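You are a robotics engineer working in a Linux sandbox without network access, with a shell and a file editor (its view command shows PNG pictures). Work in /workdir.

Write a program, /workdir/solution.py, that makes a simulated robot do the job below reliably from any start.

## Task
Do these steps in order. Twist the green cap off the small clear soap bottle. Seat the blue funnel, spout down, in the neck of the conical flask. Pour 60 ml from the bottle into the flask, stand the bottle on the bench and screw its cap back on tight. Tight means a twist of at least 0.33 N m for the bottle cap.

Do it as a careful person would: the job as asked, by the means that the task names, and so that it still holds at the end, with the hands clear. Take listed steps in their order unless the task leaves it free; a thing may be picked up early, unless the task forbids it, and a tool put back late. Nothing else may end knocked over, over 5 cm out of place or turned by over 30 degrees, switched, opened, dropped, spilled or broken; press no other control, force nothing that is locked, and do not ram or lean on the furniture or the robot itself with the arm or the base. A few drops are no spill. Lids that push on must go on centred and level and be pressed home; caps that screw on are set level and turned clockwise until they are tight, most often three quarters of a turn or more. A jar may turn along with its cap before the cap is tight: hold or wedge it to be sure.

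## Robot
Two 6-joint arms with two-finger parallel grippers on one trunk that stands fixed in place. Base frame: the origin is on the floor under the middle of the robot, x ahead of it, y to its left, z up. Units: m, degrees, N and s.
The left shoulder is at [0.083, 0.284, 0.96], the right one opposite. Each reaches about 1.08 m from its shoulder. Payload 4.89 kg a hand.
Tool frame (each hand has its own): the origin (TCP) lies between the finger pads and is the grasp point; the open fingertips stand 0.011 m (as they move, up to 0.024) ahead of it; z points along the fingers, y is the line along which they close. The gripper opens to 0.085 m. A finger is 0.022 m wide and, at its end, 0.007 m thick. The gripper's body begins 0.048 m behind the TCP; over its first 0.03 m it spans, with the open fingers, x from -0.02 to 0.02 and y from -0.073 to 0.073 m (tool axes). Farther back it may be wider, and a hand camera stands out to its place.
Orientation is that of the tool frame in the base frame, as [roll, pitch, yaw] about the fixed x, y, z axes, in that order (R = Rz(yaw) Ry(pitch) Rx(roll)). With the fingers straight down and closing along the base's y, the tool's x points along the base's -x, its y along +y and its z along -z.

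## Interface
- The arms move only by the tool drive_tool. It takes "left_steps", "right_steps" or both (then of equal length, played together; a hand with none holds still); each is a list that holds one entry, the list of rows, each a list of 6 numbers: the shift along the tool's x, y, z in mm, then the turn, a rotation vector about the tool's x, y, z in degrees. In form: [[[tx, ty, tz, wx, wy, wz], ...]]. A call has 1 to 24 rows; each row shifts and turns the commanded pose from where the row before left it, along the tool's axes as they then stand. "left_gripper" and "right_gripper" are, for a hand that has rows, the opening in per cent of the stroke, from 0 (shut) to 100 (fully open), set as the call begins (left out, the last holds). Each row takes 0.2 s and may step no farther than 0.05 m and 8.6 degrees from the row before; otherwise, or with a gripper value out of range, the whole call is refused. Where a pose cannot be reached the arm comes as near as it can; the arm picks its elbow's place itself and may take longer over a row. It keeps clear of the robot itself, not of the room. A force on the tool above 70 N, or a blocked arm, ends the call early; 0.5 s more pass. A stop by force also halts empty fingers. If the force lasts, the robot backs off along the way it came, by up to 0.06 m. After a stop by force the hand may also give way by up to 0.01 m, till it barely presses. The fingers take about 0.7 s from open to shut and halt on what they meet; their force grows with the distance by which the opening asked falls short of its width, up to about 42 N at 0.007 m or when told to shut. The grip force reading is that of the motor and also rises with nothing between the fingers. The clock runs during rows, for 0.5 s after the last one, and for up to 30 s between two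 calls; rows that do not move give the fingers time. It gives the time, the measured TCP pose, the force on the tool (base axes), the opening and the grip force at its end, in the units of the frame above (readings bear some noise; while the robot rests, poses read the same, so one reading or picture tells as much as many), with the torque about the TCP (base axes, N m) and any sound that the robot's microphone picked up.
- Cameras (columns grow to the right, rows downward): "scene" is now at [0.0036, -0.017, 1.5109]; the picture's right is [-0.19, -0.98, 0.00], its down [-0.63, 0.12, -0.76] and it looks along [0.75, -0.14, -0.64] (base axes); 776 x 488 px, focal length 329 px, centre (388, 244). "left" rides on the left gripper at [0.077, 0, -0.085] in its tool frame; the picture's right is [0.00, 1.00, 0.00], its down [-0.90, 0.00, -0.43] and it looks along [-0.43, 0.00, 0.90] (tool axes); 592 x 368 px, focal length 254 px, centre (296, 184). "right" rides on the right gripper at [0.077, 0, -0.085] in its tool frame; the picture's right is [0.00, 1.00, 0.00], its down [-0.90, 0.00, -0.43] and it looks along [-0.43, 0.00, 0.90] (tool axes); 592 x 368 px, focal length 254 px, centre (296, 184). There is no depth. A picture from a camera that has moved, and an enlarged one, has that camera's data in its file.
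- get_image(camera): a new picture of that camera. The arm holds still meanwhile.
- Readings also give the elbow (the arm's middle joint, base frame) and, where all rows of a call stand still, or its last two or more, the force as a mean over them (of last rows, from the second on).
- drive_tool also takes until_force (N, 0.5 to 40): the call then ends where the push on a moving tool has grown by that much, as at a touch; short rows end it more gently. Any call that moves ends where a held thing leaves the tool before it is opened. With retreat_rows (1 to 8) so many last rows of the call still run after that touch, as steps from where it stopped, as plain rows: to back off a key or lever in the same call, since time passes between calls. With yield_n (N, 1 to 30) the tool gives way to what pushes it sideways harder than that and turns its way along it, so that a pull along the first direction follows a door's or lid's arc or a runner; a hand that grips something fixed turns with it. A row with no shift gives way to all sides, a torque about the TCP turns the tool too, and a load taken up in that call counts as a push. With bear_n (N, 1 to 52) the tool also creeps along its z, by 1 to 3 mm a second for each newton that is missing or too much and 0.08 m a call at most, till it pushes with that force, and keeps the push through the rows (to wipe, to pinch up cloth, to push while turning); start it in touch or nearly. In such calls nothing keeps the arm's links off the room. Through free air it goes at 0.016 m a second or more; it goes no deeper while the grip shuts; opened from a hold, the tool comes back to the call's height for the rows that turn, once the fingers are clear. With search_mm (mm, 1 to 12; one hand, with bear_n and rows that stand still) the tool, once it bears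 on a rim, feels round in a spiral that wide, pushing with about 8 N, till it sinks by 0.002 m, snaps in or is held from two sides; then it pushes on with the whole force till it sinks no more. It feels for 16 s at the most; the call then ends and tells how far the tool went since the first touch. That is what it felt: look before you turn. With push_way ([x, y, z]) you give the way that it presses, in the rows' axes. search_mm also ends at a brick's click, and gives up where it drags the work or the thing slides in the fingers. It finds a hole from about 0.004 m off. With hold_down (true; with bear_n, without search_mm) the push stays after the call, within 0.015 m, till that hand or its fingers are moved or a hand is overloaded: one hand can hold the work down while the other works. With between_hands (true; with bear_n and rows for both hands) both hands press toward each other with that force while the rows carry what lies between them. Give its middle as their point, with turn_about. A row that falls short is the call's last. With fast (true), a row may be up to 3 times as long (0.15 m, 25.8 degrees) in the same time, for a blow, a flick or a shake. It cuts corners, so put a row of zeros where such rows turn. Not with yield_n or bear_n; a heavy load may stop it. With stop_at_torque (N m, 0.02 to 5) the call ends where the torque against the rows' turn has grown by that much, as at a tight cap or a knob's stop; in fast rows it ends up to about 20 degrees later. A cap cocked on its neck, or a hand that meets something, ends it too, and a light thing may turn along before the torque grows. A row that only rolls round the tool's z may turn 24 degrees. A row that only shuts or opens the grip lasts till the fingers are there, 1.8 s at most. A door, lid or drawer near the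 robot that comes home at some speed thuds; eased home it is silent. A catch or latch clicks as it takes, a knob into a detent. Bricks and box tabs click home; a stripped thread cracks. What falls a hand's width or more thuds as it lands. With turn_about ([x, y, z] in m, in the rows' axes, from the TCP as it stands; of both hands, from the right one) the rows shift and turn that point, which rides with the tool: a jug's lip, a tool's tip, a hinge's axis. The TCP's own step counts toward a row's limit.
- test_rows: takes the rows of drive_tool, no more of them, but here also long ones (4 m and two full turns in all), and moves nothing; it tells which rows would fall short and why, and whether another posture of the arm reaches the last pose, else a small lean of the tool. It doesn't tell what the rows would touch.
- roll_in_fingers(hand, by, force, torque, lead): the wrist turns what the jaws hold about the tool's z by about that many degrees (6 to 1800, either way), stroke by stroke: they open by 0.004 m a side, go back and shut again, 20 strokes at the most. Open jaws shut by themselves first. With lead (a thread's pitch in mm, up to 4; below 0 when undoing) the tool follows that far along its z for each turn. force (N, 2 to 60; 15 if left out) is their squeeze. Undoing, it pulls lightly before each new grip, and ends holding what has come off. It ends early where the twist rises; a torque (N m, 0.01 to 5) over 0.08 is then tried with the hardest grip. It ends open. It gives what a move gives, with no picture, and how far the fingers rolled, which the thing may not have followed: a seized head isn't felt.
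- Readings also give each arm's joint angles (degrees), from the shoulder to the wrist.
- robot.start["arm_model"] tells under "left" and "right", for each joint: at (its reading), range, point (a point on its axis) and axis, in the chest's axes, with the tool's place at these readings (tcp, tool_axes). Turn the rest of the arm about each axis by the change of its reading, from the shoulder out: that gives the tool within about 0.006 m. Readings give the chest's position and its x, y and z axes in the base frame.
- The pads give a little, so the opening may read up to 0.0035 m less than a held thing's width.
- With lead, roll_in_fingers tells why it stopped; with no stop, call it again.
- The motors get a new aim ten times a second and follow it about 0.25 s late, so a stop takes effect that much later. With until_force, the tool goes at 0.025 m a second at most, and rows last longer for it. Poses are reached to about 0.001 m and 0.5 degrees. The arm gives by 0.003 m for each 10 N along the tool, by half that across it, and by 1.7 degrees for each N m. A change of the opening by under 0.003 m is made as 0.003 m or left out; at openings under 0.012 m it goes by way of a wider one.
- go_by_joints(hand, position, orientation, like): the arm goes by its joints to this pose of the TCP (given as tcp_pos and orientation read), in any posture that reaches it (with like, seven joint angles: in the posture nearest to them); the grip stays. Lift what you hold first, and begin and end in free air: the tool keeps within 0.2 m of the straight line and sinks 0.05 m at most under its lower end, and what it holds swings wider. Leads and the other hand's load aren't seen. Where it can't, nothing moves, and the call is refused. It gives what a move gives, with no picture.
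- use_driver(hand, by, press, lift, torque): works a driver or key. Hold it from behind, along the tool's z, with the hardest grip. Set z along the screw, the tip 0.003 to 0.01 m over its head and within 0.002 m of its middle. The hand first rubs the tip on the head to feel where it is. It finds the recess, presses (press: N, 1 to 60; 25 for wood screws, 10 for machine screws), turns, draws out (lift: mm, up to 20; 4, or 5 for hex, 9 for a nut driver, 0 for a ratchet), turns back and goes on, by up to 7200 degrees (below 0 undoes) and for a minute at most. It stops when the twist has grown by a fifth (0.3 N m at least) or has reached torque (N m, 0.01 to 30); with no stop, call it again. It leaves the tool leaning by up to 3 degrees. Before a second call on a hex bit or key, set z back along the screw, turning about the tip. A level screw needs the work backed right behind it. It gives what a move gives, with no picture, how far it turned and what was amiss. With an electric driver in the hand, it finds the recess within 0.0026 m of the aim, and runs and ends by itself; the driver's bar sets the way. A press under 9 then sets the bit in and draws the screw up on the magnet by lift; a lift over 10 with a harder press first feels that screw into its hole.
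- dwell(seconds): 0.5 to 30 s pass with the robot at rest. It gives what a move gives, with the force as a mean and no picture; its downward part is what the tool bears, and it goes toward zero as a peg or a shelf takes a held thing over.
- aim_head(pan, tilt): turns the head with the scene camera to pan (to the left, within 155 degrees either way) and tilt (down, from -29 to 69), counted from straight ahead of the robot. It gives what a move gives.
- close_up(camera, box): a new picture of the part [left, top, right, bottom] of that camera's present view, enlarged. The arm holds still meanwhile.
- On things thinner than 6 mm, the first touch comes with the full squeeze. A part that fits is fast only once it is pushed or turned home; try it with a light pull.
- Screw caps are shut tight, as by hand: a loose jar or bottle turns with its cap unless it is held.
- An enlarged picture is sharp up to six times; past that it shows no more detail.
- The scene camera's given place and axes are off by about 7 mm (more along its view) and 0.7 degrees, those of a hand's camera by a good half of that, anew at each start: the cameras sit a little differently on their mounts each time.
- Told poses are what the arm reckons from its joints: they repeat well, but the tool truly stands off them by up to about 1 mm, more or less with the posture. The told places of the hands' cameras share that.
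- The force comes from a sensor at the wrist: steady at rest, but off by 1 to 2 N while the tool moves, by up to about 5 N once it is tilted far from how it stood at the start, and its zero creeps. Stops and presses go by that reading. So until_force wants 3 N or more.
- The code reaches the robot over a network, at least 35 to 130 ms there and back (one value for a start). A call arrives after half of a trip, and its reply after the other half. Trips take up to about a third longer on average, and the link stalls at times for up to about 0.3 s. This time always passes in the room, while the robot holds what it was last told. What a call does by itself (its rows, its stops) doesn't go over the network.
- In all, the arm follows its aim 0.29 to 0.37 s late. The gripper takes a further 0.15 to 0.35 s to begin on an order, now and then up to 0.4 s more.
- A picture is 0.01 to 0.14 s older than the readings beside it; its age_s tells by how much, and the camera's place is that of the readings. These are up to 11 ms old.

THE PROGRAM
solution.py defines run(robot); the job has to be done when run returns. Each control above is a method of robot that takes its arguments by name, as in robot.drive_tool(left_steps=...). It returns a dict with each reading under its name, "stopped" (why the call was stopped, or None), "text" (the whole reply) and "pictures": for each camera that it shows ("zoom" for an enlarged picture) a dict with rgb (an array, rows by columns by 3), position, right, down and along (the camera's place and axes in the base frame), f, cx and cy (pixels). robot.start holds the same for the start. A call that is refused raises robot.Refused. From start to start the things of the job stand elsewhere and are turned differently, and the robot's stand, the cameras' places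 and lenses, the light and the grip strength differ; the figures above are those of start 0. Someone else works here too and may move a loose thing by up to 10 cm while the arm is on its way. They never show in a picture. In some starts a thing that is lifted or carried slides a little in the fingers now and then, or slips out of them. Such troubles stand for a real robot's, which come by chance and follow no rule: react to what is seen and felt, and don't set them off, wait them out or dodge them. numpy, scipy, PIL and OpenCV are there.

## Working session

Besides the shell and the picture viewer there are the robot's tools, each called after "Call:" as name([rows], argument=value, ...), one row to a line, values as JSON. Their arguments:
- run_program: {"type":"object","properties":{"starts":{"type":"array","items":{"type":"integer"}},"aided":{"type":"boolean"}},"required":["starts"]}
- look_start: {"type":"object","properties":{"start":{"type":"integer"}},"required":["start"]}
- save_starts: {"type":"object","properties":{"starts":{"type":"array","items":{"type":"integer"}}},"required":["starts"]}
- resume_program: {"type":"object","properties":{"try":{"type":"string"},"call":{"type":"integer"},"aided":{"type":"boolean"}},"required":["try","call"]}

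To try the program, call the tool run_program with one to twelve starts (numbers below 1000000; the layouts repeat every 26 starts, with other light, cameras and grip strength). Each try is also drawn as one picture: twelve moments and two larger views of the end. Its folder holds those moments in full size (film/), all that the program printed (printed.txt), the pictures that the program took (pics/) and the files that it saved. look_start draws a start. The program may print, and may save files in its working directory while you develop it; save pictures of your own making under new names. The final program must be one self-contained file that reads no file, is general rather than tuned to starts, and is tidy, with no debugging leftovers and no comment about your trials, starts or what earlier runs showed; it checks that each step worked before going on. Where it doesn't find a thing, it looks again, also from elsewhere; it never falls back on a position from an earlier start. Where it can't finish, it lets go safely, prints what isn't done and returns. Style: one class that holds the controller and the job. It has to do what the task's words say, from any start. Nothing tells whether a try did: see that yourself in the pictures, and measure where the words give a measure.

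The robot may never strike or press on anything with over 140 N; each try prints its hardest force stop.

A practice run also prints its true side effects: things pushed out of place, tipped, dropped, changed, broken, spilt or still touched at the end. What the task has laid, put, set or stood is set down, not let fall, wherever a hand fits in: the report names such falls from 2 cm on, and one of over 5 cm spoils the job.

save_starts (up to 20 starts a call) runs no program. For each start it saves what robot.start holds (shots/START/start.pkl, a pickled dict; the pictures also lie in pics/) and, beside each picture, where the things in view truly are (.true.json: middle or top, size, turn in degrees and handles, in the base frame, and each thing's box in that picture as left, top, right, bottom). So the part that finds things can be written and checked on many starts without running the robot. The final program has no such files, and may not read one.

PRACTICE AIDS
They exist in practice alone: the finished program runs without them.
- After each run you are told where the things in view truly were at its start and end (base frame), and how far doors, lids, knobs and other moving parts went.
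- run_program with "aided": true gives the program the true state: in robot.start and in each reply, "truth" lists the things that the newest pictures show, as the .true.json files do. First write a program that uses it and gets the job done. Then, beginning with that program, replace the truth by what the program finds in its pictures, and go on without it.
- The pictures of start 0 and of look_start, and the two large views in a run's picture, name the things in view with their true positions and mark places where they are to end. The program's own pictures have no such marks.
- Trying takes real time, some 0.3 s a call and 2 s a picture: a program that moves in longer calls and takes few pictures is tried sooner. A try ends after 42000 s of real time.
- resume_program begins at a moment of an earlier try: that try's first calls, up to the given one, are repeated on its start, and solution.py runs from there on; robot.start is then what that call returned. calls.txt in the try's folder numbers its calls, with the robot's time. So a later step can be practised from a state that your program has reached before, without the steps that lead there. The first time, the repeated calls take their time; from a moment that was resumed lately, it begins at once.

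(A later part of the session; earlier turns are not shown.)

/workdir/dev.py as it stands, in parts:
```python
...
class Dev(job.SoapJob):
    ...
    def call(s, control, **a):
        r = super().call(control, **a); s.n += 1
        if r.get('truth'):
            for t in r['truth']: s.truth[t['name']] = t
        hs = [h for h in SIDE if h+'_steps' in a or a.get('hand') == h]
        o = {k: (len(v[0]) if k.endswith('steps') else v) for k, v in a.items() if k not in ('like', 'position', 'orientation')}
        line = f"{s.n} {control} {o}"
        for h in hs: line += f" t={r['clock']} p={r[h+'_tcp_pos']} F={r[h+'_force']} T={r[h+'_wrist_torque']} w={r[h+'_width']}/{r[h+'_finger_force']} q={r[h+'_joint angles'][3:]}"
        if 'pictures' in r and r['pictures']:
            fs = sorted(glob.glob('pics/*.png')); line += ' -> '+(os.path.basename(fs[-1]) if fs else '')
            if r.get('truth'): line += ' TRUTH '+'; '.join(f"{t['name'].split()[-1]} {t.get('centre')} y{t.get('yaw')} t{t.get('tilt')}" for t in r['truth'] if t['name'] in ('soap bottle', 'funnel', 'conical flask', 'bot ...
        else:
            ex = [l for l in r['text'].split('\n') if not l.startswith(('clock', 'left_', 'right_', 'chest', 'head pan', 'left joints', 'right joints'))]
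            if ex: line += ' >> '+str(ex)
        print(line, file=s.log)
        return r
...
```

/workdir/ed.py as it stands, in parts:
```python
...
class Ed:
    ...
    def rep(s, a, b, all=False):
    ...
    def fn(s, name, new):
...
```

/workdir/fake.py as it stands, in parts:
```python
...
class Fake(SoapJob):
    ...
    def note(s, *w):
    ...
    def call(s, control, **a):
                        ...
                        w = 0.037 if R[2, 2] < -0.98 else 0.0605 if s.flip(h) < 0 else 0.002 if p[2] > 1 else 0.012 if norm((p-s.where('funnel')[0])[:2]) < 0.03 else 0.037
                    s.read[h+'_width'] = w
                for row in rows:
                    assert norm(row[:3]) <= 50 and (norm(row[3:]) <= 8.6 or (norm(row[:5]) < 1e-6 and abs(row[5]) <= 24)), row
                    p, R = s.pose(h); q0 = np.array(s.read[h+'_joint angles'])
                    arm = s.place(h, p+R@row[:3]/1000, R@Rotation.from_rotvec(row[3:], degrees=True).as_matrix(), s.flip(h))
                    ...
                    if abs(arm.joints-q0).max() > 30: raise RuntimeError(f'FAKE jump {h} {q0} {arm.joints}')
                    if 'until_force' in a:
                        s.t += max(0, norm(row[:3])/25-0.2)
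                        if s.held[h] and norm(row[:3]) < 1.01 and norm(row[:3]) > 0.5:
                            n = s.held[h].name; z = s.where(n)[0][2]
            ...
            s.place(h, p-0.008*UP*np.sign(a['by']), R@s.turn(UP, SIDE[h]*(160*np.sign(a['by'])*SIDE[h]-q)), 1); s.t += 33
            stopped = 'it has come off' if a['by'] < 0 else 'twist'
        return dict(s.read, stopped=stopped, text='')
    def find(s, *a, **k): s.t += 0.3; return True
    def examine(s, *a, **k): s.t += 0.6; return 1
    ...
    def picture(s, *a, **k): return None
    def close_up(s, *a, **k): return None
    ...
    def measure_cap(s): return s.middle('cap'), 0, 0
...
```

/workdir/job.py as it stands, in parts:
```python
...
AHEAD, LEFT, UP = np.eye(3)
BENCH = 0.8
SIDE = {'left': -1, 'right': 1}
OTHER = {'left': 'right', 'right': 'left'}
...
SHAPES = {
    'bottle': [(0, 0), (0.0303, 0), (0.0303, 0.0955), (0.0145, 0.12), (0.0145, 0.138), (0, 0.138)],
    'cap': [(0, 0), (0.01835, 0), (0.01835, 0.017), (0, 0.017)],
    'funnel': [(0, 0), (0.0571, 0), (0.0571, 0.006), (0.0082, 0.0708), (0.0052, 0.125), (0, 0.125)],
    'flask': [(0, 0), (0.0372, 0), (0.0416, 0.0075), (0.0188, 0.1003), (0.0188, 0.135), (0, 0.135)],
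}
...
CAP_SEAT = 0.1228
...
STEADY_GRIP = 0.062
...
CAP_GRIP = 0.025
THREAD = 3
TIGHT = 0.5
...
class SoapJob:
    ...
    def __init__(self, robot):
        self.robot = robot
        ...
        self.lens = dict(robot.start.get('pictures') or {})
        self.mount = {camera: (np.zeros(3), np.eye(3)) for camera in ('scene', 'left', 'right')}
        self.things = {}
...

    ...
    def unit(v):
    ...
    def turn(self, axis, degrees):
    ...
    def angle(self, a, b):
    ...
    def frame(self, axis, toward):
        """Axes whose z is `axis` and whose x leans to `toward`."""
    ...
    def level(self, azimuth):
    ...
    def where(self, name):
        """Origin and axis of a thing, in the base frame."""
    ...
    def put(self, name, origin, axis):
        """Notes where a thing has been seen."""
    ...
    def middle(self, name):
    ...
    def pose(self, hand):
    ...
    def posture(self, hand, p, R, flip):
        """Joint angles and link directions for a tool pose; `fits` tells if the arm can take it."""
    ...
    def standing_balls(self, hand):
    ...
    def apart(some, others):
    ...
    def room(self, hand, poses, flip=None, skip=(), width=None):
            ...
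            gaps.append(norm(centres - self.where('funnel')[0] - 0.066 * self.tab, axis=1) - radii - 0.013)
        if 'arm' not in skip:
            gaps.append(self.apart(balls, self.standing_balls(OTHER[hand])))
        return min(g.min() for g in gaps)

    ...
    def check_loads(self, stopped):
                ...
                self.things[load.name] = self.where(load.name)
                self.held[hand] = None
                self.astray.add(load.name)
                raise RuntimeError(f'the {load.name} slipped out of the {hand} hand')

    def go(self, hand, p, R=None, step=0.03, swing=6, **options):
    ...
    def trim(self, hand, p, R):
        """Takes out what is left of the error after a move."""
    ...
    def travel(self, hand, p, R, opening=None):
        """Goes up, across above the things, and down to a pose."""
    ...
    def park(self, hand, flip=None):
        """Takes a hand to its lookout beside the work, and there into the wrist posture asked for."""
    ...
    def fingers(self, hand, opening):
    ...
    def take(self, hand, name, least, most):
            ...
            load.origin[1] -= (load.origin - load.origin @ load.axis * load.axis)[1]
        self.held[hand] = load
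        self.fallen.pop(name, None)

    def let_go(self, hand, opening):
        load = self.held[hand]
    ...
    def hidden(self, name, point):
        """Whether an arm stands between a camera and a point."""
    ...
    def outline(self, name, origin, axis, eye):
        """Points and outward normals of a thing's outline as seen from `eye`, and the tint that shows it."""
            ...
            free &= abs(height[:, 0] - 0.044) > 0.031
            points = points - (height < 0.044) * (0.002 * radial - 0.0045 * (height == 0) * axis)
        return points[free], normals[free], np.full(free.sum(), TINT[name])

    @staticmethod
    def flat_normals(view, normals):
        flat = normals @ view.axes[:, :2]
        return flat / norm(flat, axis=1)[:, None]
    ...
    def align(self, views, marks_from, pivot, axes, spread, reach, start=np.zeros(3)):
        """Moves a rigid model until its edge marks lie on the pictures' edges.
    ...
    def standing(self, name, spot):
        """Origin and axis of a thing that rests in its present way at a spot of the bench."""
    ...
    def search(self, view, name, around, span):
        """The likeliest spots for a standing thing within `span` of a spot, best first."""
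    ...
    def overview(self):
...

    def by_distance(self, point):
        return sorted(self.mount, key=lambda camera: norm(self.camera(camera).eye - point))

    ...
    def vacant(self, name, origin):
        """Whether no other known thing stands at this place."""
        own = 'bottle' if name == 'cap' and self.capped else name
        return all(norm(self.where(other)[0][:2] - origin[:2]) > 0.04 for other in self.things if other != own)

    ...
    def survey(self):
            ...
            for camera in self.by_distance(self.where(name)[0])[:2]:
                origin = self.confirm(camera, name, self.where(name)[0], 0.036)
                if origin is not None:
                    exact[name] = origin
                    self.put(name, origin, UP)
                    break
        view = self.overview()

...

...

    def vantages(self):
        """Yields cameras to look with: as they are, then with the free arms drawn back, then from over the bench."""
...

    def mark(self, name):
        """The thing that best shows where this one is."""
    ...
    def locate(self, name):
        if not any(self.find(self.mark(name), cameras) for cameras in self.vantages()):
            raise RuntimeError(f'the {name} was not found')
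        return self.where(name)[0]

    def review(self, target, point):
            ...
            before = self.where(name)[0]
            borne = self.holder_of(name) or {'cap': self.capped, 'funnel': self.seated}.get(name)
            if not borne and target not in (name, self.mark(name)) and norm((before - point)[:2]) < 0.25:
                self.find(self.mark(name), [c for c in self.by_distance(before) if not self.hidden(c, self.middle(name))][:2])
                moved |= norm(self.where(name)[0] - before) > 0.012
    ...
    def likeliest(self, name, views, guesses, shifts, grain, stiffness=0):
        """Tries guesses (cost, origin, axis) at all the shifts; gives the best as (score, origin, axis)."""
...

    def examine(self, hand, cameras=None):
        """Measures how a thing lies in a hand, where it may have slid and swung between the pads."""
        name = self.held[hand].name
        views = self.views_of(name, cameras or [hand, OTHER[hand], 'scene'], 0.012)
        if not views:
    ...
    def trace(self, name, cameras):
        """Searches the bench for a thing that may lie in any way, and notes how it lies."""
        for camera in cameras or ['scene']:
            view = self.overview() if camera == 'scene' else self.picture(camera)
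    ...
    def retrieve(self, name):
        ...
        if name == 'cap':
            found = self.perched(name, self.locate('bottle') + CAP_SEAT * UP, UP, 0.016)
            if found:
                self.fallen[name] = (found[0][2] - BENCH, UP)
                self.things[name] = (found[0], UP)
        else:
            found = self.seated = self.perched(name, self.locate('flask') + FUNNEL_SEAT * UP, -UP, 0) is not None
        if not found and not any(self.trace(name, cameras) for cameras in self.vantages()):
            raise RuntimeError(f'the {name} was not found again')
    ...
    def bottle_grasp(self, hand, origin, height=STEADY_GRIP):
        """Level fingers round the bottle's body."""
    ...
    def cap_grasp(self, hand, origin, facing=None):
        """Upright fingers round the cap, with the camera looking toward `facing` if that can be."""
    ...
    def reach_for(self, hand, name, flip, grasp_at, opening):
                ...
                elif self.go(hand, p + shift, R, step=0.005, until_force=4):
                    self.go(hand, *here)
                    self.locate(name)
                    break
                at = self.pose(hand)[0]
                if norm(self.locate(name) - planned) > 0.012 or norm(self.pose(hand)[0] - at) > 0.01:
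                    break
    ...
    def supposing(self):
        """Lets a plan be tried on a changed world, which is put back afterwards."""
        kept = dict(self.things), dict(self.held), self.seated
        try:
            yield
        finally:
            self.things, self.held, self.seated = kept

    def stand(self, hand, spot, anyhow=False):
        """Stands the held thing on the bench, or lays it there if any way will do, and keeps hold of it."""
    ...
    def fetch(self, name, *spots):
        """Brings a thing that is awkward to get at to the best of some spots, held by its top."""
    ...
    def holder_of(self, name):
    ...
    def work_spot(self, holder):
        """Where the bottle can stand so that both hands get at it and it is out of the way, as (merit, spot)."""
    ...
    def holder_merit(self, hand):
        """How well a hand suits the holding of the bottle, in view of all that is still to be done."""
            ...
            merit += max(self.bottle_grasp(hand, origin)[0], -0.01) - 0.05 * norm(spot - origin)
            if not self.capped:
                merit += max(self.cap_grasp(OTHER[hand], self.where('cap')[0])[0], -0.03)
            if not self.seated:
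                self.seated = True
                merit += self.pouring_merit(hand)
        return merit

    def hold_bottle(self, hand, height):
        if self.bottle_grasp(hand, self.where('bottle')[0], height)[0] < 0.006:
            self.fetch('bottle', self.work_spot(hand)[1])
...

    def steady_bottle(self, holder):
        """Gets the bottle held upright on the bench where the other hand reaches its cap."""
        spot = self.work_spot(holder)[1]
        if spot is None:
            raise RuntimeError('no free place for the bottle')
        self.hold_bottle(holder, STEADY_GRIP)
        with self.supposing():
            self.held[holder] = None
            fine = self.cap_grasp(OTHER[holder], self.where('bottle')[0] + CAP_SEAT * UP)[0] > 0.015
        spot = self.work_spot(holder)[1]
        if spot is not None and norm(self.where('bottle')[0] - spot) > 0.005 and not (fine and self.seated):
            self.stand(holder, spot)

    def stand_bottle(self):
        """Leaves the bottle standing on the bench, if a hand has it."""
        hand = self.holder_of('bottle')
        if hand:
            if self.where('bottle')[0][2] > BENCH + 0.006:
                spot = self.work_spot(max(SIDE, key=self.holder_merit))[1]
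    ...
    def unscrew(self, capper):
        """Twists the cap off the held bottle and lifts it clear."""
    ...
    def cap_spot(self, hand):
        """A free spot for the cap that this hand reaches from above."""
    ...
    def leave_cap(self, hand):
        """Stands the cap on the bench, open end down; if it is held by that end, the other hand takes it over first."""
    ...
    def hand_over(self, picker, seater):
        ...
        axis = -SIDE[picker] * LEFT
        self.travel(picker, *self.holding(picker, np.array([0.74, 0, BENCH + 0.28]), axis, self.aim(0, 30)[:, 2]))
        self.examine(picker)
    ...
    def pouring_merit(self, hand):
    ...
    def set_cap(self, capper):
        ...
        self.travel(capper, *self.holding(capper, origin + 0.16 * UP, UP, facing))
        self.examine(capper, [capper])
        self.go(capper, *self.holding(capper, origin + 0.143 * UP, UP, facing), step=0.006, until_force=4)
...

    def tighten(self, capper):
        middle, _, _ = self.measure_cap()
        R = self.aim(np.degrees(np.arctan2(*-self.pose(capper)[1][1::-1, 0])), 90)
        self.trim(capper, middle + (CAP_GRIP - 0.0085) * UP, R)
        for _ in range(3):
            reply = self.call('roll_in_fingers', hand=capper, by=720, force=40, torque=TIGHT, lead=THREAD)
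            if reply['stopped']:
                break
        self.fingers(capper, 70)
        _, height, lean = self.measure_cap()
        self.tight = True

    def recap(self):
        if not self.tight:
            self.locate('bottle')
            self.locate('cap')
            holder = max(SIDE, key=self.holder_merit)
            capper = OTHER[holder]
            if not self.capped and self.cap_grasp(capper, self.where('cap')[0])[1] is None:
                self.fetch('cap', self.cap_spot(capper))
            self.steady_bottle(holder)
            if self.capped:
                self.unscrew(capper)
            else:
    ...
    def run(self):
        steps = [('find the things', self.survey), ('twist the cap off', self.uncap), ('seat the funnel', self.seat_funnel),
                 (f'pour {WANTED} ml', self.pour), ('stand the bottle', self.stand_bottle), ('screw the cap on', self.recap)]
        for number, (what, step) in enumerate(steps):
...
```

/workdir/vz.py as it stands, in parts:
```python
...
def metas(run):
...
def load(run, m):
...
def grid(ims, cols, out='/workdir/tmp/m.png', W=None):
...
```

```bash
cd /workdir && cat > ev.py <<'E'
"""Replays confirm on logged pictures: ev.py name run..."""
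from vz import *
name=sys.argv[1]
rows=[]
for run in sys.argv[2:]:
  log=open(f'runs/{run}/log.txt').read().split('\n')
  ms=metas(run); last=None
  for i,m in enumerate(ms):
    if 'confirm' not in m['caller'] or not any(l.startswith(f"{m['n']}    # confirm") and f' {name} ' in l for l in log): continue
    if last is not None and norm(last-m['view']['eye'])<0.003: continue
    last=m['view']['eye']
    j,v,m=load(run,m)
    if 'survey' in m['caller']+[''] and v.name=='scene' or (v.name=='scene' and not m['state']['mount']['scene'][0].any()): continue
    key={'bottle':'soap bottle','flask':'conical flask','cap':'soap bottle' if j.capped else 'bottle cap','funnel':'funnel'}[name]
    T=m['truth'][key]; t=np.array(T['centre'][:2])
    if name=='funnel': t=t-0.01*j.level(T['yaw'])[:2]
    j.close_up=lambda *a: v; j.hidden=lambda *a: False; got=[]; j.note=lambda *w: got.append(w)
    o=j.standing(name,t)[0]
    s=j.confirm(v.name,name,np.r_[t,0]+np.array([0.002,-0.002,0]),0.009)
    e=(got[0][3][:2]-t); u=j.unit((o-v.eye)[:2]); el=90-j.angle(v.eye-o,UP)
    mah=np.sqrt(e@np.linalg.solve(s.doubt,e)) if s else np.nan
    rows.append((got[0][4],mah,e@u*1000))
    if os.environ.get('V') or got[0][4]<0.7 or mah>2: print(run,m['file'][:3],v.name,f'd={norm(v.eye-o):.2f} el={el:.0f} along {e@u*1000:.1f} across {np.cross(np.r_[u,0],np.r_[e,0])[2]*1000:.1f} share {got[0][4]} mah {mah:.1f}',got[0][5:] )
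r=np.array(rows); print(name,len(r),'share q',np.percentile(r[:,0],[5,25,50]),'mah q',np.nanpercentile(r[:,1],[50,90,100]).round(1),'along mean',r[r[:,0]>0.5,2].mean().round(1),'rms',np.sqrt((r[r[:,0]>0.5,2]**2).mean()).round(1))
E
cat > t.py <<'E'
from ed import Ed
with Ed() as e:
    e.rep("""            points = points - (height < 0.044) * (0.002 * radial - 0.0045 * (height == 0) * axis)
""", """            points = points - (height < 0.044) * (0.002 * radial - 0.0045 * (height == 0) * axis)
        if name == 'flask':
            # At its foot the glass is too clear to see, but the floor within shows.
            inward = np.interp(height, (0, 0.0075, 0.01), (0.005, 0.0022, 0)) * np.cos(around) ** 2
            points = points - inward * radial + np.interp(height, (0, 0.0075), (0.003, 0)) * np.cos(around) ** 2 * axis
""")
    e.fn('confirm', '''
    def confirm(self, camera, name, spot, margin=0.006):
        """Looks closely at a spot. If the thing rests there, gives its origin, the doubt about it and the share that fits."""
        origin, axis = self.standing(name, spot)
        radius, height = np.max(SHAPES[name], axis=0)
        centre = origin + axis * height / 2
        view = None if self.hidden(camera, centre) else self.close_up(camera, centre, np.hypot(radius, height / 2) + margin)
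        if view is None:
            return None
        count = int(margin / 0.0015)
        start = self.likeliest(name, [view], [(0, origin, axis)], self.grid(count, count, 1) * 0.0015, 0.0015)[1] - origin
        shift, _, (share,) = self.align([view], lambda eye: self.outline(name, origin, axis, eye), origin, np.eye(3),
                                        [0.02, 0.02, 0.001, 0, 0, 0], 0.003, start)
        # A camera tells direction well and distance poorly; the known height makes up for that unless the view is flat.
        distance, ray = norm(centre - view.eye), self.unit(centre - view.eye)
        along = np.outer(ray, ray)
        weight = (np.eye(3) - along) / (0.001 + 0.003 * distance) ** 2 + along / (0.001 + 0.03 * distance) ** 2
        doubt = np.linalg.inv(weight[:2, :2])
        origin = origin + np.r_[shift[:2] + doubt @ weight[:2, 2] * shift[2], 0]
        self.note('confirm', camera, name, origin.round(4), round(share, 2), shift[2].round(4))
        return SimpleNamespace(origin=origin, doubt=doubt, share=share) if share > 0.5 else None
''')
    e.fn('by_distance', '''
    def by_distance(self, point, first=None):
        return sorted(self.mount, key=lambda camera: (camera != first, norm(self.camera(camera).eye - point)))
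''')
    e.fn('find', '''
    def find(self, name, cameras):
        """Finds a resting thing from where the cameras are now: at its last place, else anywhere."""
        known = name in self.things or (name == 'cap' and 'bottle' in self.things)
        around = self.where(name)[0] if known else np.array([0.9, 0, BENCH])
        if known and any(self.sighted(name, self.confirm(camera, name, around, 0.009)) for camera in cameras):
            return True
        for camera in cameras:
            view = self.overview() if camera == 'scene' else self.picture(camera)
            for spot in self.search(view, name, around, (0.15, 0.15) if known else (0.3, 0.48)):
                if self.vacant(name, spot) and self.sighted(name, self.confirm(camera, name, spot)):
                    return True
        return False
''')
    e.fn('sighted', '''
    def sighted(self, name, sight):
        """Weighs a sighting against what was known. It has to be a clear one to show that the thing was moved."""
        if sight is None:
            return False
        owner = self.owner(name)
        origin, doubt = sight.origin, sight.doubt
        if owner in self.doubt:
            before, vague = self.where(name)[0], self.doubt[owner] + 0.0007 ** 2 * np.eye(2)
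            change = (origin - before)[:2]
            weight = np.linalg.inv(vague + doubt)
            if change @ weight @ change < 3 ** 2:
                origin, doubt = before[:2] + vague @ weight @ change, vague @ weight @ doubt
            elif sight.share < 0.7:
                return False
        self.doubt[owner] = doubt
        self.put(name, *self.standing(name, origin))
        return True

    def owner(self, name):
        return 'bottle' if name == 'cap' and self.capped else name
''')
    e.rep("""        own = 'bottle' if name == 'cap' and self.capped else name
        return all(norm(self.where(other)[0][:2] - origin[:2]) > 0.04 for other in self.things if other != own)""",
"""        others = [other for other in self.things if self.owner(other) != self.owner(name) and not self.holder_of(other)]
        return all(norm(self.where(other)[0][:2] - origin[:2]) > 0.04 for other in others)""")
    e.rep("""        return 'bottle' if name == 'cap' and self.capped else name

""", """        \"\"\"The thing that this one sits on, or else itself.\"\"\"
        return 'bottle' if name == 'cap' and self.capped else 'flask' if name == 'funnel' and self.seated else name

""")
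    e.rep("""                origin = self.confirm(camera, name, self.where(name)[0], 0.036)
                if origin is not None:
                    exact[name] = origin
                    self.put(name, origin, UP)
                    break
""", """                sight = self.confirm(camera, name, self.where(name)[0], 0.036)
                if sight:
                    self.doubt.pop(self.owner(name))
                    self.sighted(name, sight)
                    exact[name] = sight.origin
                    break
""")
    e.fn('vantages', '''
    def vantages(self, point, first=None):
        """Yields cameras to look with: as they are, then with the free arms drawn back, then from over the bench."""
        yield self.by_distance(point, first)
        free = [hand for hand in SIDE if not self.held[hand]]
        for hand in free:
            self.park(hand)
        yield self.by_distance(point)
        for hand in free:
            p, R = self.pose(hand)
            self.travel(hand, p + [0.12, 0.28 * SIDE[hand], 0], self.turn(UP, -25 * SIDE[hand]) @ R)
            yield [hand]
            self.park(hand)
''')
    e.fn('locate', '''
    def locate(self, name, hand=None):
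        """Finds a resting thing anew, best with the camera of the hand that has to do with it."""
        if not any(self.find(self.mark(name), cameras) for cameras in self.vantages(self.middle(name), hand)):
            raise RuntimeError(f'the {name} was not found')
        return self.where(name)[0]
''')
    e.rep("""            borne = self.holder_of(name) or {'cap': self.capped, 'funnel': self.seated}.get(name)
            if not borne and target not in (name, self.mark(name)) and norm((before - point)[:2]) < 0.25:
""", """            if self.owner(name) == name != self.owner(target) and not self.holder_of(name) and norm((before - point)[:2]) < 0.25:
""")
    e.rep("for camera in cameras or ['scene']:", "for camera in sorted(cameras, key='scene'.__ne__):")
    e.rep("for cameras in self.vantages()):\n            raise RuntimeError(f'the {name} was not found again')", "for cameras in self.vantages(self.middle(name))):\n            raise RuntimeError(f'the {name} was not found again')")
    e.rep("""        self.fallen.pop(name, None)
        self.doubt.clear()
""", """        self.fallen.pop(name, None)
        self.doubt.pop(name, None)
""")
    e.rep("""        self.held[hand] = None
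        self.doubt.clear()
""", """        self.held[hand] = None
        self.doubt[load.name] = 0.005 ** 2 * np.eye(2)
""")
    e.rep("""        self.held[hand] = load
        self.fallen.pop(name, None)
""", """        self.held[hand] = load
        self.doubt[name] = 0.002 ** 2 * np.eye(2)
        self.fallen.pop(name, None)
""")
    e.rep("""                    self.go(hand, *here)
                    self.locate(name)
                    break
                at = self.pose(hand)[0]
                if norm(self.locate(name) - planned)""", """                    self.go(hand, *here)
                    self.locate(name, hand)
                    break
                at = self.pose(hand)[0]
                if norm(self.locate(name, hand) - planned)""")
    # the other arm counts whenever it holds something
    e.rep("        if 'arm' not in skip:\n", "        if 'arm' not in skip or self.held[OTHER[hand]]:\n")
    e.rep('''        kept = dict(self.things), dict(self.held), self.seated
        try:
            yield
        finally:
            self.things, self.held, self.seated = kept
''', '''        kept = dict(self.things), dict(self.held), dict(self.read), self.seated
        try:
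            yield
        finally:
            self.things, self.held, self.read, self.seated = kept

    def pretend_to_steady(self, hand, spot):
        """Within `supposing`: the bottle stands at a spot and this hand holds it."""
        self.held = dict.fromkeys(SIDE)
        self.things['bottle'] = (spot, UP)
        p, R = self.bottle_grasp(hand, spot)[1][-1]
        self.held[hand] = SimpleNamespace(name='bottle', origin=R.T @ (spot - p), axis=R.T @ UP)
        self.read = {**self.read, hand + '_tcp_pos': p, hand + '_joint angles': self.posture(hand, p, R, -1).joints,
                     hand + '_orientation': Rotation.from_matrix(R).as_euler('xyz', degrees=True)}
''')
    e.rep('''            if not self.capped:
                merit += max(self.cap_grasp(OTHER[hand], self.where('cap')[0])[0], -0.03)
            if not self.seated:
                self.seated = True
                merit += self.pouring_merit(hand)
''', '''            if not self.seated:
                self.seated = True
                merit += self.pouring_merit(hand)
            elif not self.capped:
                self.pretend_to_steady(hand, spot)
                merit += max(self.cap_grasp(OTHER[hand], self.where('cap')[0])[0], -0.03)
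''')
    e.fn('steady_bottle', '''
    def steady_bottle(self, holder):
        """Gets the bottle held upright on the bench where the other hand reaches its cap."""
        self.hold_bottle(holder, STEADY_GRIP)
        origin = self.where('bottle')[0]
        if not self.seated or self.cap_grasp(OTHER[holder], origin + CAP_SEAT * UP)[0] < 0.012:
            spot = self.work_spot(holder)[1]
            if norm(origin - spot) > 0.005:
                self.stand(holder, spot)

    def share_out(self):
        """Which hand is to hold the bottle, and which to turn its cap."""
        self.locate('bottle')
        merit, holder = max((self.holder_merit(hand), hand) for hand in SIDE)
        if merit < -1.5:
            raise RuntimeError('no free place for the bottle')
        return holder, OTHER[holder]
''')
    e.rep("""            self.locate('bottle')
            holder = max(SIDE, key=self.holder_merit)
            self.steady_bottle(holder)
            self.unscrew(OTHER[holder])
            self.leave_cap(OTHER[holder])
""", """            holder, capper = self.share_out()
            self.steady_bottle(holder)
            self.unscrew(capper)
            self.leave_cap(capper)
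""")
    e.rep("""            self.locate('bottle')
            self.locate('cap')
            holder = max(SIDE, key=self.holder_merit)
            capper = OTHER[holder]
            if not self.capped and self.cap_grasp(capper, self.where('cap')[0])[1] is None:
                self.fetch('cap', self.cap_spot(capper))
""", """            self.locate('cap')
            holder, capper = self.share_out()
            with self.supposing():
                self.pretend_to_steady(holder, self.work_spot(holder)[1])
                spot = None if self.capped or self.cap_grasp(capper, self.where('cap')[0])[0] > 0.008 else self.cap_spot(capper)
            if spot is not None:
                self.fetch('cap', spot)
""")
    e.rep("self.examine(capper, [capper])", "self.examine(capper)")
    e.rep("""    def examine(self, hand, cameras=None):""", """    def examine(self, hand):""")
    e.rep("cameras or [hand, OTHER[hand], 'scene']", "self.mount")
with Ed('/workdir/fake.py') as e:
    e.rep("                    if 'until_force' in a:\n", """                    gap = s.apart(s.standing_balls('left'), s.standing_balls('right'))
                    if gap < 0.004 and not any(f.name in ('hand_over', 'pass_cap') for f in traceback.extract_stack()): raise RuntimeError(f'FAKE arms {gap:.3f}')
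                    if 'until_force' in a:
""")
E
python t.py && for n in flask cap bottle funnel; do python ev.py $n 019_start1 019_start2 019_start3 019_start15 2>&1 | tail -22; done
```

```text
019_start15 072 right d=0.30 el=29 along 3.2 across -1.1 share 0.66 mah 0.9 (np.float64(-0.0005),)
019_start15 131 left d=0.37 el=51 along -1.0 across -2.5 share 0.51 mah 1.3 (np.float64(0.0003),)
019_start15 145 left d=0.40 el=53 along -0.0 across -2.8 share 0.0 mah nan (np.float64(0.0),)
019_start15 158 right d=0.42 el=44 along 2.8 across -1.8 share 0.5 mah nan (np.float64(0.0),)
019_start15 160 left d=0.28 el=30 along 0.0 across -2.8 share 0.0 mah nan (np.float64(0.0),)
019_start15 163 right d=0.42 el=44 along 2.9 across -1.5 share 0.52 mah 1.1 (np.float64(0.0001),)
019_start15 224 right d=0.89 el=27 along 8.5 across -0.3 share 0.36 mah nan (np.float64(0.0002),)
019_start15 231 right d=0.89 el=27 along 13.4 across -0.6 share 0.63 mah 1.5 (np.float64(0.0005),)
019_start15 243 right d=0.89 el=26 along 13.3 across -0.7 share 0.61 mah 1.5 (np.float64(0.0004),)
019_start15 246 right d=0.89 el=26 along 13.4 across -0.7 share 0.62 mah 1.5 (np.float64(0.0004),)
019_start15 259 right d=0.89 el=26 along 13.4 across -0.8 share 0.62 mah 1.5 (np.float64(0.0004),)
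019_start15 262 right d=0.89 el=27 along 13.6 across -0.8 share 0.63 mah 1.5 (np.float64(0.0004),)
019_start15 274 right d=0.89 el=26 along 13.6 across -0.9 share 0.6 mah 1.5 (np.float64(0.0005),)
019_start15 277 right d=0.89 el=26 along 13.2 across -1.0 share 0.62 mah 1.5 (np.float64(0.0005),)
019_start15 290 right d=0.89 el=26 along 13.6 across -0.9 share 0.61 mah 1.5 (np.float64(0.0004),)
019_start15 293 right d=0.89 el=26 along 6.4 across -0.9 share 0.46 mah nan (np.float64(0.0003),)
019_start15 306 right d=0.89 el=26 along 6.6 across -1.0 share 0.44 mah nan (np.float64(0.0003),)
019_start15 309 right d=0.89 el=26 along 13.8 across -0.9 share 0.62 mah 1.6 (np.float64(0.0004),)
019_start15 321 right d=0.89 el=26 along 8.5 across -0.7 share 0.36 mah nan (np.float64(0.0001),)
019_start15 324 right d=0.89 el=26 along 6.6 across -0.5 share 0.45 mah nan (np.float64(-0.0),)
019_start15 334 left d=0.43 el=52 along -3.3 across -1.4 share 0.67 mah 1.3 (np.float64(0.0003),)
flask 80 share q [0.3505 0.61   0.71  ] mah q [1.  1.6 2.5] along mean 2.1 rms 5.7
019_start1 049 left d=0.09 el=17 along -1.9 across -1.1 share 0.65 mah 1.1 (np.float64(-0.0021),)
019_start1 055 right d=0.14 el=56 along -1.4 across 4.2 share 0.89 mah 3.1 (np.float64(0.0045),)
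019_start1 144 left d=0.37 el=53 along -1.2 across 10.8 share 0.05 mah nan (np.float64(-0.0),)
019_start1 303 right d=0.63 el=52 along 1.9 across 3.1 share 0.48 mah nan (np.float64(0.0),)
019_start1 339 left d=0.14 el=54 along 1.4 across 0.2 share 0.45 mah nan (np.float64(0.0003),)
019_start3 049 right d=0.09 el=28 along 7.3 across 2.1 share 1.0 mah 3.5 (np.float64(0.0023),)
cap 62 share q [0.655 1.    1.   ] mah q [0.5 1.2 3.5] along mean -0.0 rms 2.0
019_start1 244 right d=0.33 el=61 along -0.1 across 1.3 share 0.61 mah 0.7 (np.float64(0.0004),)
019_start1 247 right d=0.22 el=45 along -1.6 across 1.9 share 0.58 mah 1.3 (np.float64(-0.0015),)
019_start1 249 right d=0.17 el=60 along 8.8 across -0.4 share 0.47 mah nan (np.float64(-0.0011),)
019_start1 250 left d=0.66 el=50 along -1.0 across -1.7 share 0.57 mah 0.6 (np.float64(0.0002),)
019_start1 307 right d=0.33 el=61 along 0.2 across 0.7 share 0.58 mah 0.4 (np.float64(0.0006),)
019_start1 309 right d=0.22 el=45 along -1.5 across 2.0 share 0.63 mah 1.4 (np.float64(-0.0015),)
019_start1 312 right d=0.17 el=59 along -1.7 across -0.2 share 0.55 mah 0.9 (np.float64(0.0012),)
019_start2 131 left d=0.21 el=42 along -1.2 across 0.5 share 0.66 mah 0.5 (np.float64(0.0001),)
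019_start2 222 left d=0.62 el=54 along 2.9 across 2.9 share 0.69 mah 1.3 (np.float64(0.0005),)
019_start2 231 right d=0.23 el=46 along -0.5 across -0.4 share 0.62 mah 0.3 (np.float64(0.0009),)
019_start2 233 right d=0.18 el=60 along -3.0 across -0.1 share 0.6 mah 1.6 (np.float64(0.0009),)
019_start2 234 left d=0.62 el=54 along 3.2 across 2.4 share 0.66 mah 1.3 (np.float64(0.0001),)
019_start3 079 right d=0.30 el=39 along -1.9 across 0.3 share 0.66 mah 0.5 (np.float64(-0.0006),)
019_start3 081 right d=0.30 el=39 along -2.1 across 0.1 share 0.68 mah 0.6 (np.float64(-0.0006),)
019_start3 116 left d=0.46 el=50 along 0.1 across -2.4 share 0.46 mah nan (np.float64(-0.0),)
019_start3 147 right d=0.16 el=59 along -2.1 across 2.2 share 0.67 mah 1.9 (np.float64(-0.0001),)
019_start15 333 right d=0.69 el=35 along 4.3 across -0.8 share 0.63 mah 0.8 (np.float64(0.0006),)
bottle 36 share q [0.53   0.6275 0.7   ] mah q [0.7 1.5 1.9] along mean -0.5 rms 1.8
019_start1 037 left d=0.46 el=46 along 0.2 across -0.7 share 0.23 mah nan (np.float64(0.0),)
019_start1 047 left d=0.36 el=25 along -0.1 across -0.5 share 0.22 mah nan (np.float64(0.0003),)
019_start15 071 left d=0.42 el=43 along -1.0 across -0.9 share 0.61 mah 0.5 (np.float64(-0.0005),)
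019_start15 080 left d=0.43 el=43 along -1.3 across -0.7 share 0.61 mah 0.5 (np.float64(-0.0006),)
019_start15 090 left d=0.43 el=43 along -0.4 across -0.9 share 0.62 mah 0.4 (np.float64(-0.0004),)
funnel 34 share q [0.477 0.77  0.845] mah q [0.9 1.8 1.9] along mean 0.2 rms 2.7
```

```bash
cd /workdir && python fake.py uncap,seat_funnel,pour,stand_bottle,recap "range(26)" 2>&1 | sed -E "s/\['uncap.*'recap/recap/; s/'cap'.*\}//" | cut -c1-200
```

```text
0 recap 329s'] {'bottle': array([ 0.808, -0.26 ]),   l:bottle r:cap r:funnel l:funnel l:bottle l:bottle r:cap cpu 1.9
1 recap 323s'] {'bottle': array([0.785, 0.04 ]),   l:bottle r:cap r:funnel l:funnel l:bottle l:bottle r:cap cpu 2.2
2 recap 317s'] {'bottle': array([0.799, 0.24 ]),   r:bottle l:cap r:funnel l:funnel l:bottle r:bottle l:cap cpu 2.9
3 recap 330s'] {'bottle': array([ 0.834, -0.1  ]),   l:bottle r:cap r:funnel l:funnel r:bottle l:bottle r:cap cpu 3.7
4 recap 319s'] {'bottle': array([0.76 , 0.123]),   r:bottle l:cap r:funnel l:funnel l:bottle r:bottle l:cap cpu 1.9
5 recap 328s'] {'bottle': array([0.782, 0.04 ]),   l:bottle r:cap r:funnel l:funnel l:bottle l:bottle r:cap cpu 2.2
6 recap 330s'] {'bottle': array([ 0.816, -0.1  ]),   l:bottle r:cap r:funnel l:funnel l:bottle l:bottle r:cap cpu 2.3
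7 recap 317s'] {'bottle': array([0.704, 0.261]),   r:bottle l:cap r:funnel l:funnel l:bottle r:bottle l:cap cpu 2.2
8 recap 319s'] {'bottle': array([0.757, 0.08 ]),   l:bottle r:cap r:funnel l:funnel l:bottle l:bottle r:cap cpu 2.2
9 recap 321s'] {'bottle': array([0.778, 0.26 ]),   r:bottle l:cap r:funnel l:funnel l:bottle r:bottle l:cap cpu 2.2
10 recap 331s'] {'bottle': array([ 0.724, -0.14 ]),   l:bottle r:cap r:funnel l:funnel l:bottle l:bottle r:cap cpu 2.2
11 recap 328s'] {'bottle': array([0.802, 0.   ]),   l:bottle r:cap r:funnel l:funnel l:bottle l:bottle r:cap cpu 2.5
12 recap 317s'] {'bottle': array([0.792, 0.211]),   r:bottle l:cap r:funnel l:funnel l:bottle r:bottle l:cap cpu 2.1
13 recap 320s'] {'bottle': array([0.698, 0.033]),   r:bottle l:cap r:funnel l:funnel l:bottle r:bottle l:cap cpu 2.3
14 recap 314s'] {'bottle': array([0.683, 0.301]),   r:bottle l:cap r:funnel l:funnel l:bottle r:bottle l:cap cpu 2.4
15 recap 334s'] {'bottle': array([0.773, 0.06 ]),   l:bottle l:bottle r:cap r:funnel l:funnel l:bottle l:bottle r:cap cpu 2.4
16 recap 318s'] {'bottle': array([0.727, 0.12 ]),   l:bottle r:cap r:funnel l:funnel l:bottle l:bottle r:cap cpu 2.3
17 recap 346s'] {'bottle': array([ 0.834, -0.18 ]),   l:bottle l:bottle r:cap r:funnel l:funnel r:bottle l:bottle r:cap cpu 2.8
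18 recap 326s'] {'bottle': array([0.745, 0.22 ]),   r:bottle l:cap r:funnel l:funnel l:bottle r:bottle l:cap cpu 3.4
19 recap 357s'] {'bottle': array([0.718, 0.18 ]),   l:bottle r:cap r:funnel l:funnel l:bottle l:cap r:bottle l:cap cpu 3.3
20 recap 326s'] {'bottle': array([0.74, 0.1 ]),   l:bottle r:cap r:funnel l:funnel l:bottle l:bottle r:cap cpu 2.3
21 recap 316s'] {'bottle': array([0.743, 0.141]),   r:bottle l:cap r:funnel l:funnel l:bottle r:bottle l:cap cpu 2.3
22 recap 332s'] {'bottle': array([0.79, 0.02]),   l:bottle r:cap r:funnel l:funnel l:bottle l:bottle r:cap cpu 2.2
23 recap 325s'] {'bottle': array([0.634, 0.38 ]),   r:bottle l:cap r:funnel l:funnel l:bottle r:bottle l:cap cpu 2.4
24 recap 317s'] {'bottle': array([0.742, 0.1  ]),   l:bottle r:cap r:funnel l:funnel l:bottle l:bottle r:cap cpu 1.9
25 recap 327s'] {'bottle': array([0.73, 0.  ]),   l:bottle r:cap r:funnel l:funnel l:bottle l:bottle r:cap cpu 2.5
bad 0
```

```bash
cd /workdir && cat > t.py <<'E'
from ed import Ed
with Ed() as e:
    e.rep("self.sighted(name, self.confirm(camera, name, around, 0.009)) for", "self.sighted(name, self.confirm(camera, name, around, 0.009), 0.7) for")
    e.rep('''    def sighted(self, name, sight):
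        """Weighs a sighting against what was known. It has to be a clear one to show that the thing was moved."""''',
'''    def sighted(self, name, sight, clear=0):
        """Weighs a sighting against what was known. One at odds with that counts only if so `clear` a share fits."""''')
    e.rep("elif sight.share < 0.7:", "elif sight.share < clear:")
    e.rep("np.array([0.74, 0, BENCH + 0.28])", "np.array([max(0.74, self.edge + 0.12), 0, BENCH + 0.28])")
    e.fn('tighten', '''
    def tighten(self, capper):
        p = self.measure_cap()[0] + (CAP_GRIP - 0.0085) * UP
        self.trim(capper, p, self.frame(-UP, self.pose(capper)[1][:, 0]))
        rolled = 0
        for _ in range(3):
            reply = self.call('roll_in_fingers', hand=capper, by=720, force=40, torque=TIGHT, lead=THREAD)
            rolled += reply['fingers rolled']
            if reply['stopped']:
                break
        self.fingers(capper, 70)
        self.go(capper, p + 0.05 * UP)
        if 'torque asked for' not in str(reply['stopped']):
            raise RuntimeError('the cap did not come tight')
        _, height, lean = self.measure_cap()
        if rolled < 150 or height > 0.005 or lean > 8:
            raise RuntimeError('the cap has jammed askew')
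        self.tight = True
''')
    e.rep("""('screw the cap on', self.recap)]""", """('screw the cap on', self.recap),
                 ('leave the funnel seated', self.seat_funnel)]""")
with Ed('/workdir/fake.py') as e:
    e.rep("else 'twist'", "else 'torque asked for'")
    e.rep("return dict(s.read, stopped=stopped, text='')", "return dict(s.read, stopped=stopped, text='', **{'fingers rolled': 270})")
with Ed('/workdir/dev.py') as e:
    e.rep("        r = super().call(control, **a); s.n += 1\n", "        r = super().call(control, **a); s.n += 1\n        if control == 'roll_in_fingers': s.note('keys', {k: v for k, v in r.items() if not k.startswith(('left', 'right', 'text', 'chest', 'head'))}); r.setdefault('fingers rolled', 270)\n")
E
python t.py; python fake.py uncap,seat_funnel,pour,stand_bottle,recap "range(26)" 2>&1 | grep -E "FAIL|bad|Error"; python fake.py uncap,seat_funnel,pour,stand_bottle,recap "range(26)" "range(3)" 2>&1 | cut -c1-250
```

```text
bad 0
Traceback (most recent call last):
  File "/workdir/fake.py", line 92, in <module>
    getattr(f, st)(); out.append(f'{st} {f.t:.0f}s')
    ~~~~~~~~~~~~~~^^
  File "/workdir/job.py", line 1347, in seat_funnel
    self.lower_funnel(self.holder_of('funnel'))
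    ~~~~~~~~~~~~~~~~~^^^^^^^^^^^^^^^^^^^^^^^^^^
  File "/workdir/job.py", line 1367, in lower_funnel
    self.move_flask()
    ~~~~~~~~~~~~~~~^^
  File "/workdir/job.py", line 1390, in move_flask
    self.fetch('flask', *self.free_spots('flask', {'bottle': 0.17, 'cap': 0.15, 'funnel': 0}, near)[:1])
    ~~~~~~~~~~^^^^^^^^^^^^^^^^^^^^^^^^^^^^^^^^^^^^^^^^^^^^^^^^^^^^^^^^^^^^^^^^^^^^^^^^^^^^^^^^^^^^^^^^^^
  File "/workdir/job.py", line 1098, in fetch
    self.stand(hand, spot)
    ~~~~~~~~~~^^^^^^^^^^^^
  File "/workdir/job.py", line 1080, in stand
    self.touch_down(hand, *self.holding(hand, origin, axis, R[:, 0 if abs(load.axis[2]) > 0.95 else 2]), 0.015)
    ~~~~~~~~~~~~~~~^^^^^^^^^^^^^^^^^^^^^^^^^^^^^^^^^^^^^^^^^^^^^^^^^^^^^^^^^^^^^^^^^^^^^^^^^^^^^^^^^^^^^^^^^^^^
  File "/workdir/job.py", line 1025, in touch_down
    if not self.go(hand, p - spare * UP, R, step=0.001, until_force=4):
           ~~~~~~~^^^^^^^^^^^^^^^^^^^^^^^^^^^^^^^^^^^^^^^^^^^^^^^^^^^^
  File "/workdir/job.py", line 349, in go
    return self.follow(hand, self.line(hand, here, (p, here[1] if R is None else R), step=step, swing=swing), **options)
           ~~~~~~~~~~~^^^^^^^^^^^^^^^^^^^^^^^^^^^^^^^^^^^^^^^^^^^^^^^^^^^^^^^^^^^^^^^^^^^^^^^^^^^^^^^^^^^^^^^^^^^^^^^^^^
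  File "/workdir/job.py", line 327, in follow
    stopped = self.call('drive_tool', **{hand + '_steps': [rows]}, **options)['stopped']
              ~~~~~~~~~^^^^^^^^^^^^^^^^^^^^^^^^^^^^^^^^^^^^^^^^^^^^^^^^^^^^^^
  File "/workdir/fake.py", line 57, in call
    if z <= BENCH+{'funnel': FUNNEL_SEAT, 'bottle': 0, 'cap': 0 if z < 0.85 else CAP_SEAT+0.008}[n]: stopped = 'touch'; break
                  ~~~~~~~~~~~~~~~~~~~~~~~~~~~~~~~~~~~~~~~~~~~~~~~~~~~~~~~~~~~~~~~~~~~~~~~~~~~~~~^^^
KeyError: 'flask'
```

```bash
cd /workdir; ls; wc -l job.py dev.py fake.py; cat solution.py; cat dev.py
```

```text
__pycache__
dev.py
ed.py
ev.py
fake.py
fing.py
fing2.py
job.py
joint.py
lg.py
lib.py
mont.py
pics
runs
shots
solution.py
start0
summ.py
t.py
t2.py
t3.py
tmp
top.py
viz.py
vz.py
whole.py
  1697 job.py
    67 dev.py
    96 fake.py
  1860 total
import sys; sys.path.insert(0, '/workdir')
from dev import *
def run(robot):
    Dev(robot).run()
import sys, time, pickle, os, glob, traceback
sys.path.insert(0, '/workdir')
import numpy as np
np.set_printoptions(suppress=True, precision=4, linewidth=200)
import job
from job import *
class Dev(job.SoapJob):
    def __init__(s, robot, state=None):
        super().__init__(robot)
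        s.n = 0; s.log = open('log.txt', 'w', buffering=1); s.truth = {}; s.meta = []
        if state:
            d = pickle.load(open(state, 'rb')); s.__dict__.update(d)
    def note(s, *w):
        print(s.n, '   #', *w, file=s.log)
    def call(s, control, **a):
        r = super().call(control, **a); s.n += 1
        if control == 'roll_in_fingers': s.note('keys', {k: v for k, v in r.items() if not k.startswith(('left', 'right', 'text', 'chest', 'head'))}); r.setdefault('fingers rolled', 270)
        if r.get('truth'):
            for t in r['truth']: s.truth[t['name']] = t
        hs = [h for h in SIDE if h+'_steps' in a or a.get('hand') == h]
        o = {k: (len(v[0]) if k.endswith('steps') else v) for k, v in a.items() if k not in ('like', 'position', 'orientation')}
        line = f"{s.n} {control} {o}"
        for h in hs: line += f" t={r['clock']} p={r[h+'_tcp_pos']} F={r[h+'_force']} T={r[h+'_wrist_torque']} w={r[h+'_width']}/{r[h+'_finger_force']} q={r[h+'_joint angles'][3:]}"
        if 'pictures' in r and r['pictures']:
            fs = sorted(glob.glob('pics/*.png')); line += ' -> '+(os.path.basename(fs[-1]) if fs else '')
            if r.get('truth'): line += ' TRUTH '+'; '.join(f"{t['name'].split()[-1]} {t.get('centre')} y{t.get('yaw')} t{t.get('tilt')}" for t in r['truth'] if t['name'] in ('soap bottle', 'funnel', 'conical flask', 'bottle cap'))
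        else:
            ex = [l for l in r['text'].split('\n') if not l.startswith(('clock', 'left_', 'right_', 'chest', 'head pan', 'left joints', 'right joints'))]
            if ex: line += ' >> '+str(ex)
        print(line, file=s.log)
        return r
    def picture(s, name, box=None):
        v = super().picture(name, box)
        fs = sorted(glob.glob('pics/*.png'))
        m = dict(n=s.n, file=os.path.basename(fs[-1]) if fs else '', view={k: x for k, x in vars(v).items() if k not in ('rgb', 'tints', 'blurred')}, truth=dict(s.truth), state=s.state(), read={k: x for k, x in s.read.items() if k not in ('pictures', 'text', 'arm_model')}, caller=[f.name for f in traceback.extract_stack()[-5:-1]])
        with open('meta.pkl', 'ab') as f: pickle.dump(m, f)
        return v
    def state(s):
        return pickle.loads(pickle.dumps({k: v for k, v in vars(s).items() if k not in ('robot', 'read', 'log', 'meta', 'head', 'lens', 'model')}))
    def save(s, tag):
        d = s.state(); d['model'] = s.model
        if hasattr(s, 'lens'): d['lens'] = s.lens
        pickle.dump(d, open(f'state_{tag}.pkl', 'wb')); s.note('STATE', tag, 'at call', s.n)
    def true_xy(s, name):
        t = s.truth[{'cap': 'soap bottle' if s.capped else 'bottle cap', 'bottle': 'soap bottle', 'flask': 'conical flask', 'funnel': 'funnel'}[name]]
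        o = np.array(t['centre'][:2])
        if name == 'funnel': o -= 0.01*s.level(t['yaw'])[:2]
        return o
    def examine(s, hand, *a):
        r = super().examine(hand, *a); name = s.held[hand].name
        t = s.truth.get({'cap': 'bottle cap', 'bottle': 'soap bottle', 'funnel': 'funnel'}[name])
        if t: s.note('   err', ((s.middle(name)-t['centre'])*1000).round(1), 'tilt', round(s.angle(s.where(name)[1], UP), 1), 'true', t.get('tilt'))
        return r
def _wrap(name):
    def step(s, *a):
        depth = getattr(s, 'depth', 0); s.depth = depth+1
        try:
            r = getattr(job.SoapJob, name)(s, *a)
            if not depth: s.depth = 0; s.save(f'{name}_{s.n}')
            return r
        except Exception as e:
            if not depth:
                s.note('TROUBLE', name, repr(e), [f'{x.name}:{x.lineno}' for x in traceback.extract_tb(e.__traceback__)][1:]); s.depth = 0; s.save(f'fail_{s.n}')
            raise
        finally: s.depth = depth
    setattr(Dev, name, step)
for _n in 'survey uncap seat_funnel pour stand_bottle recap recover'.split(): _wrap(_n)
```

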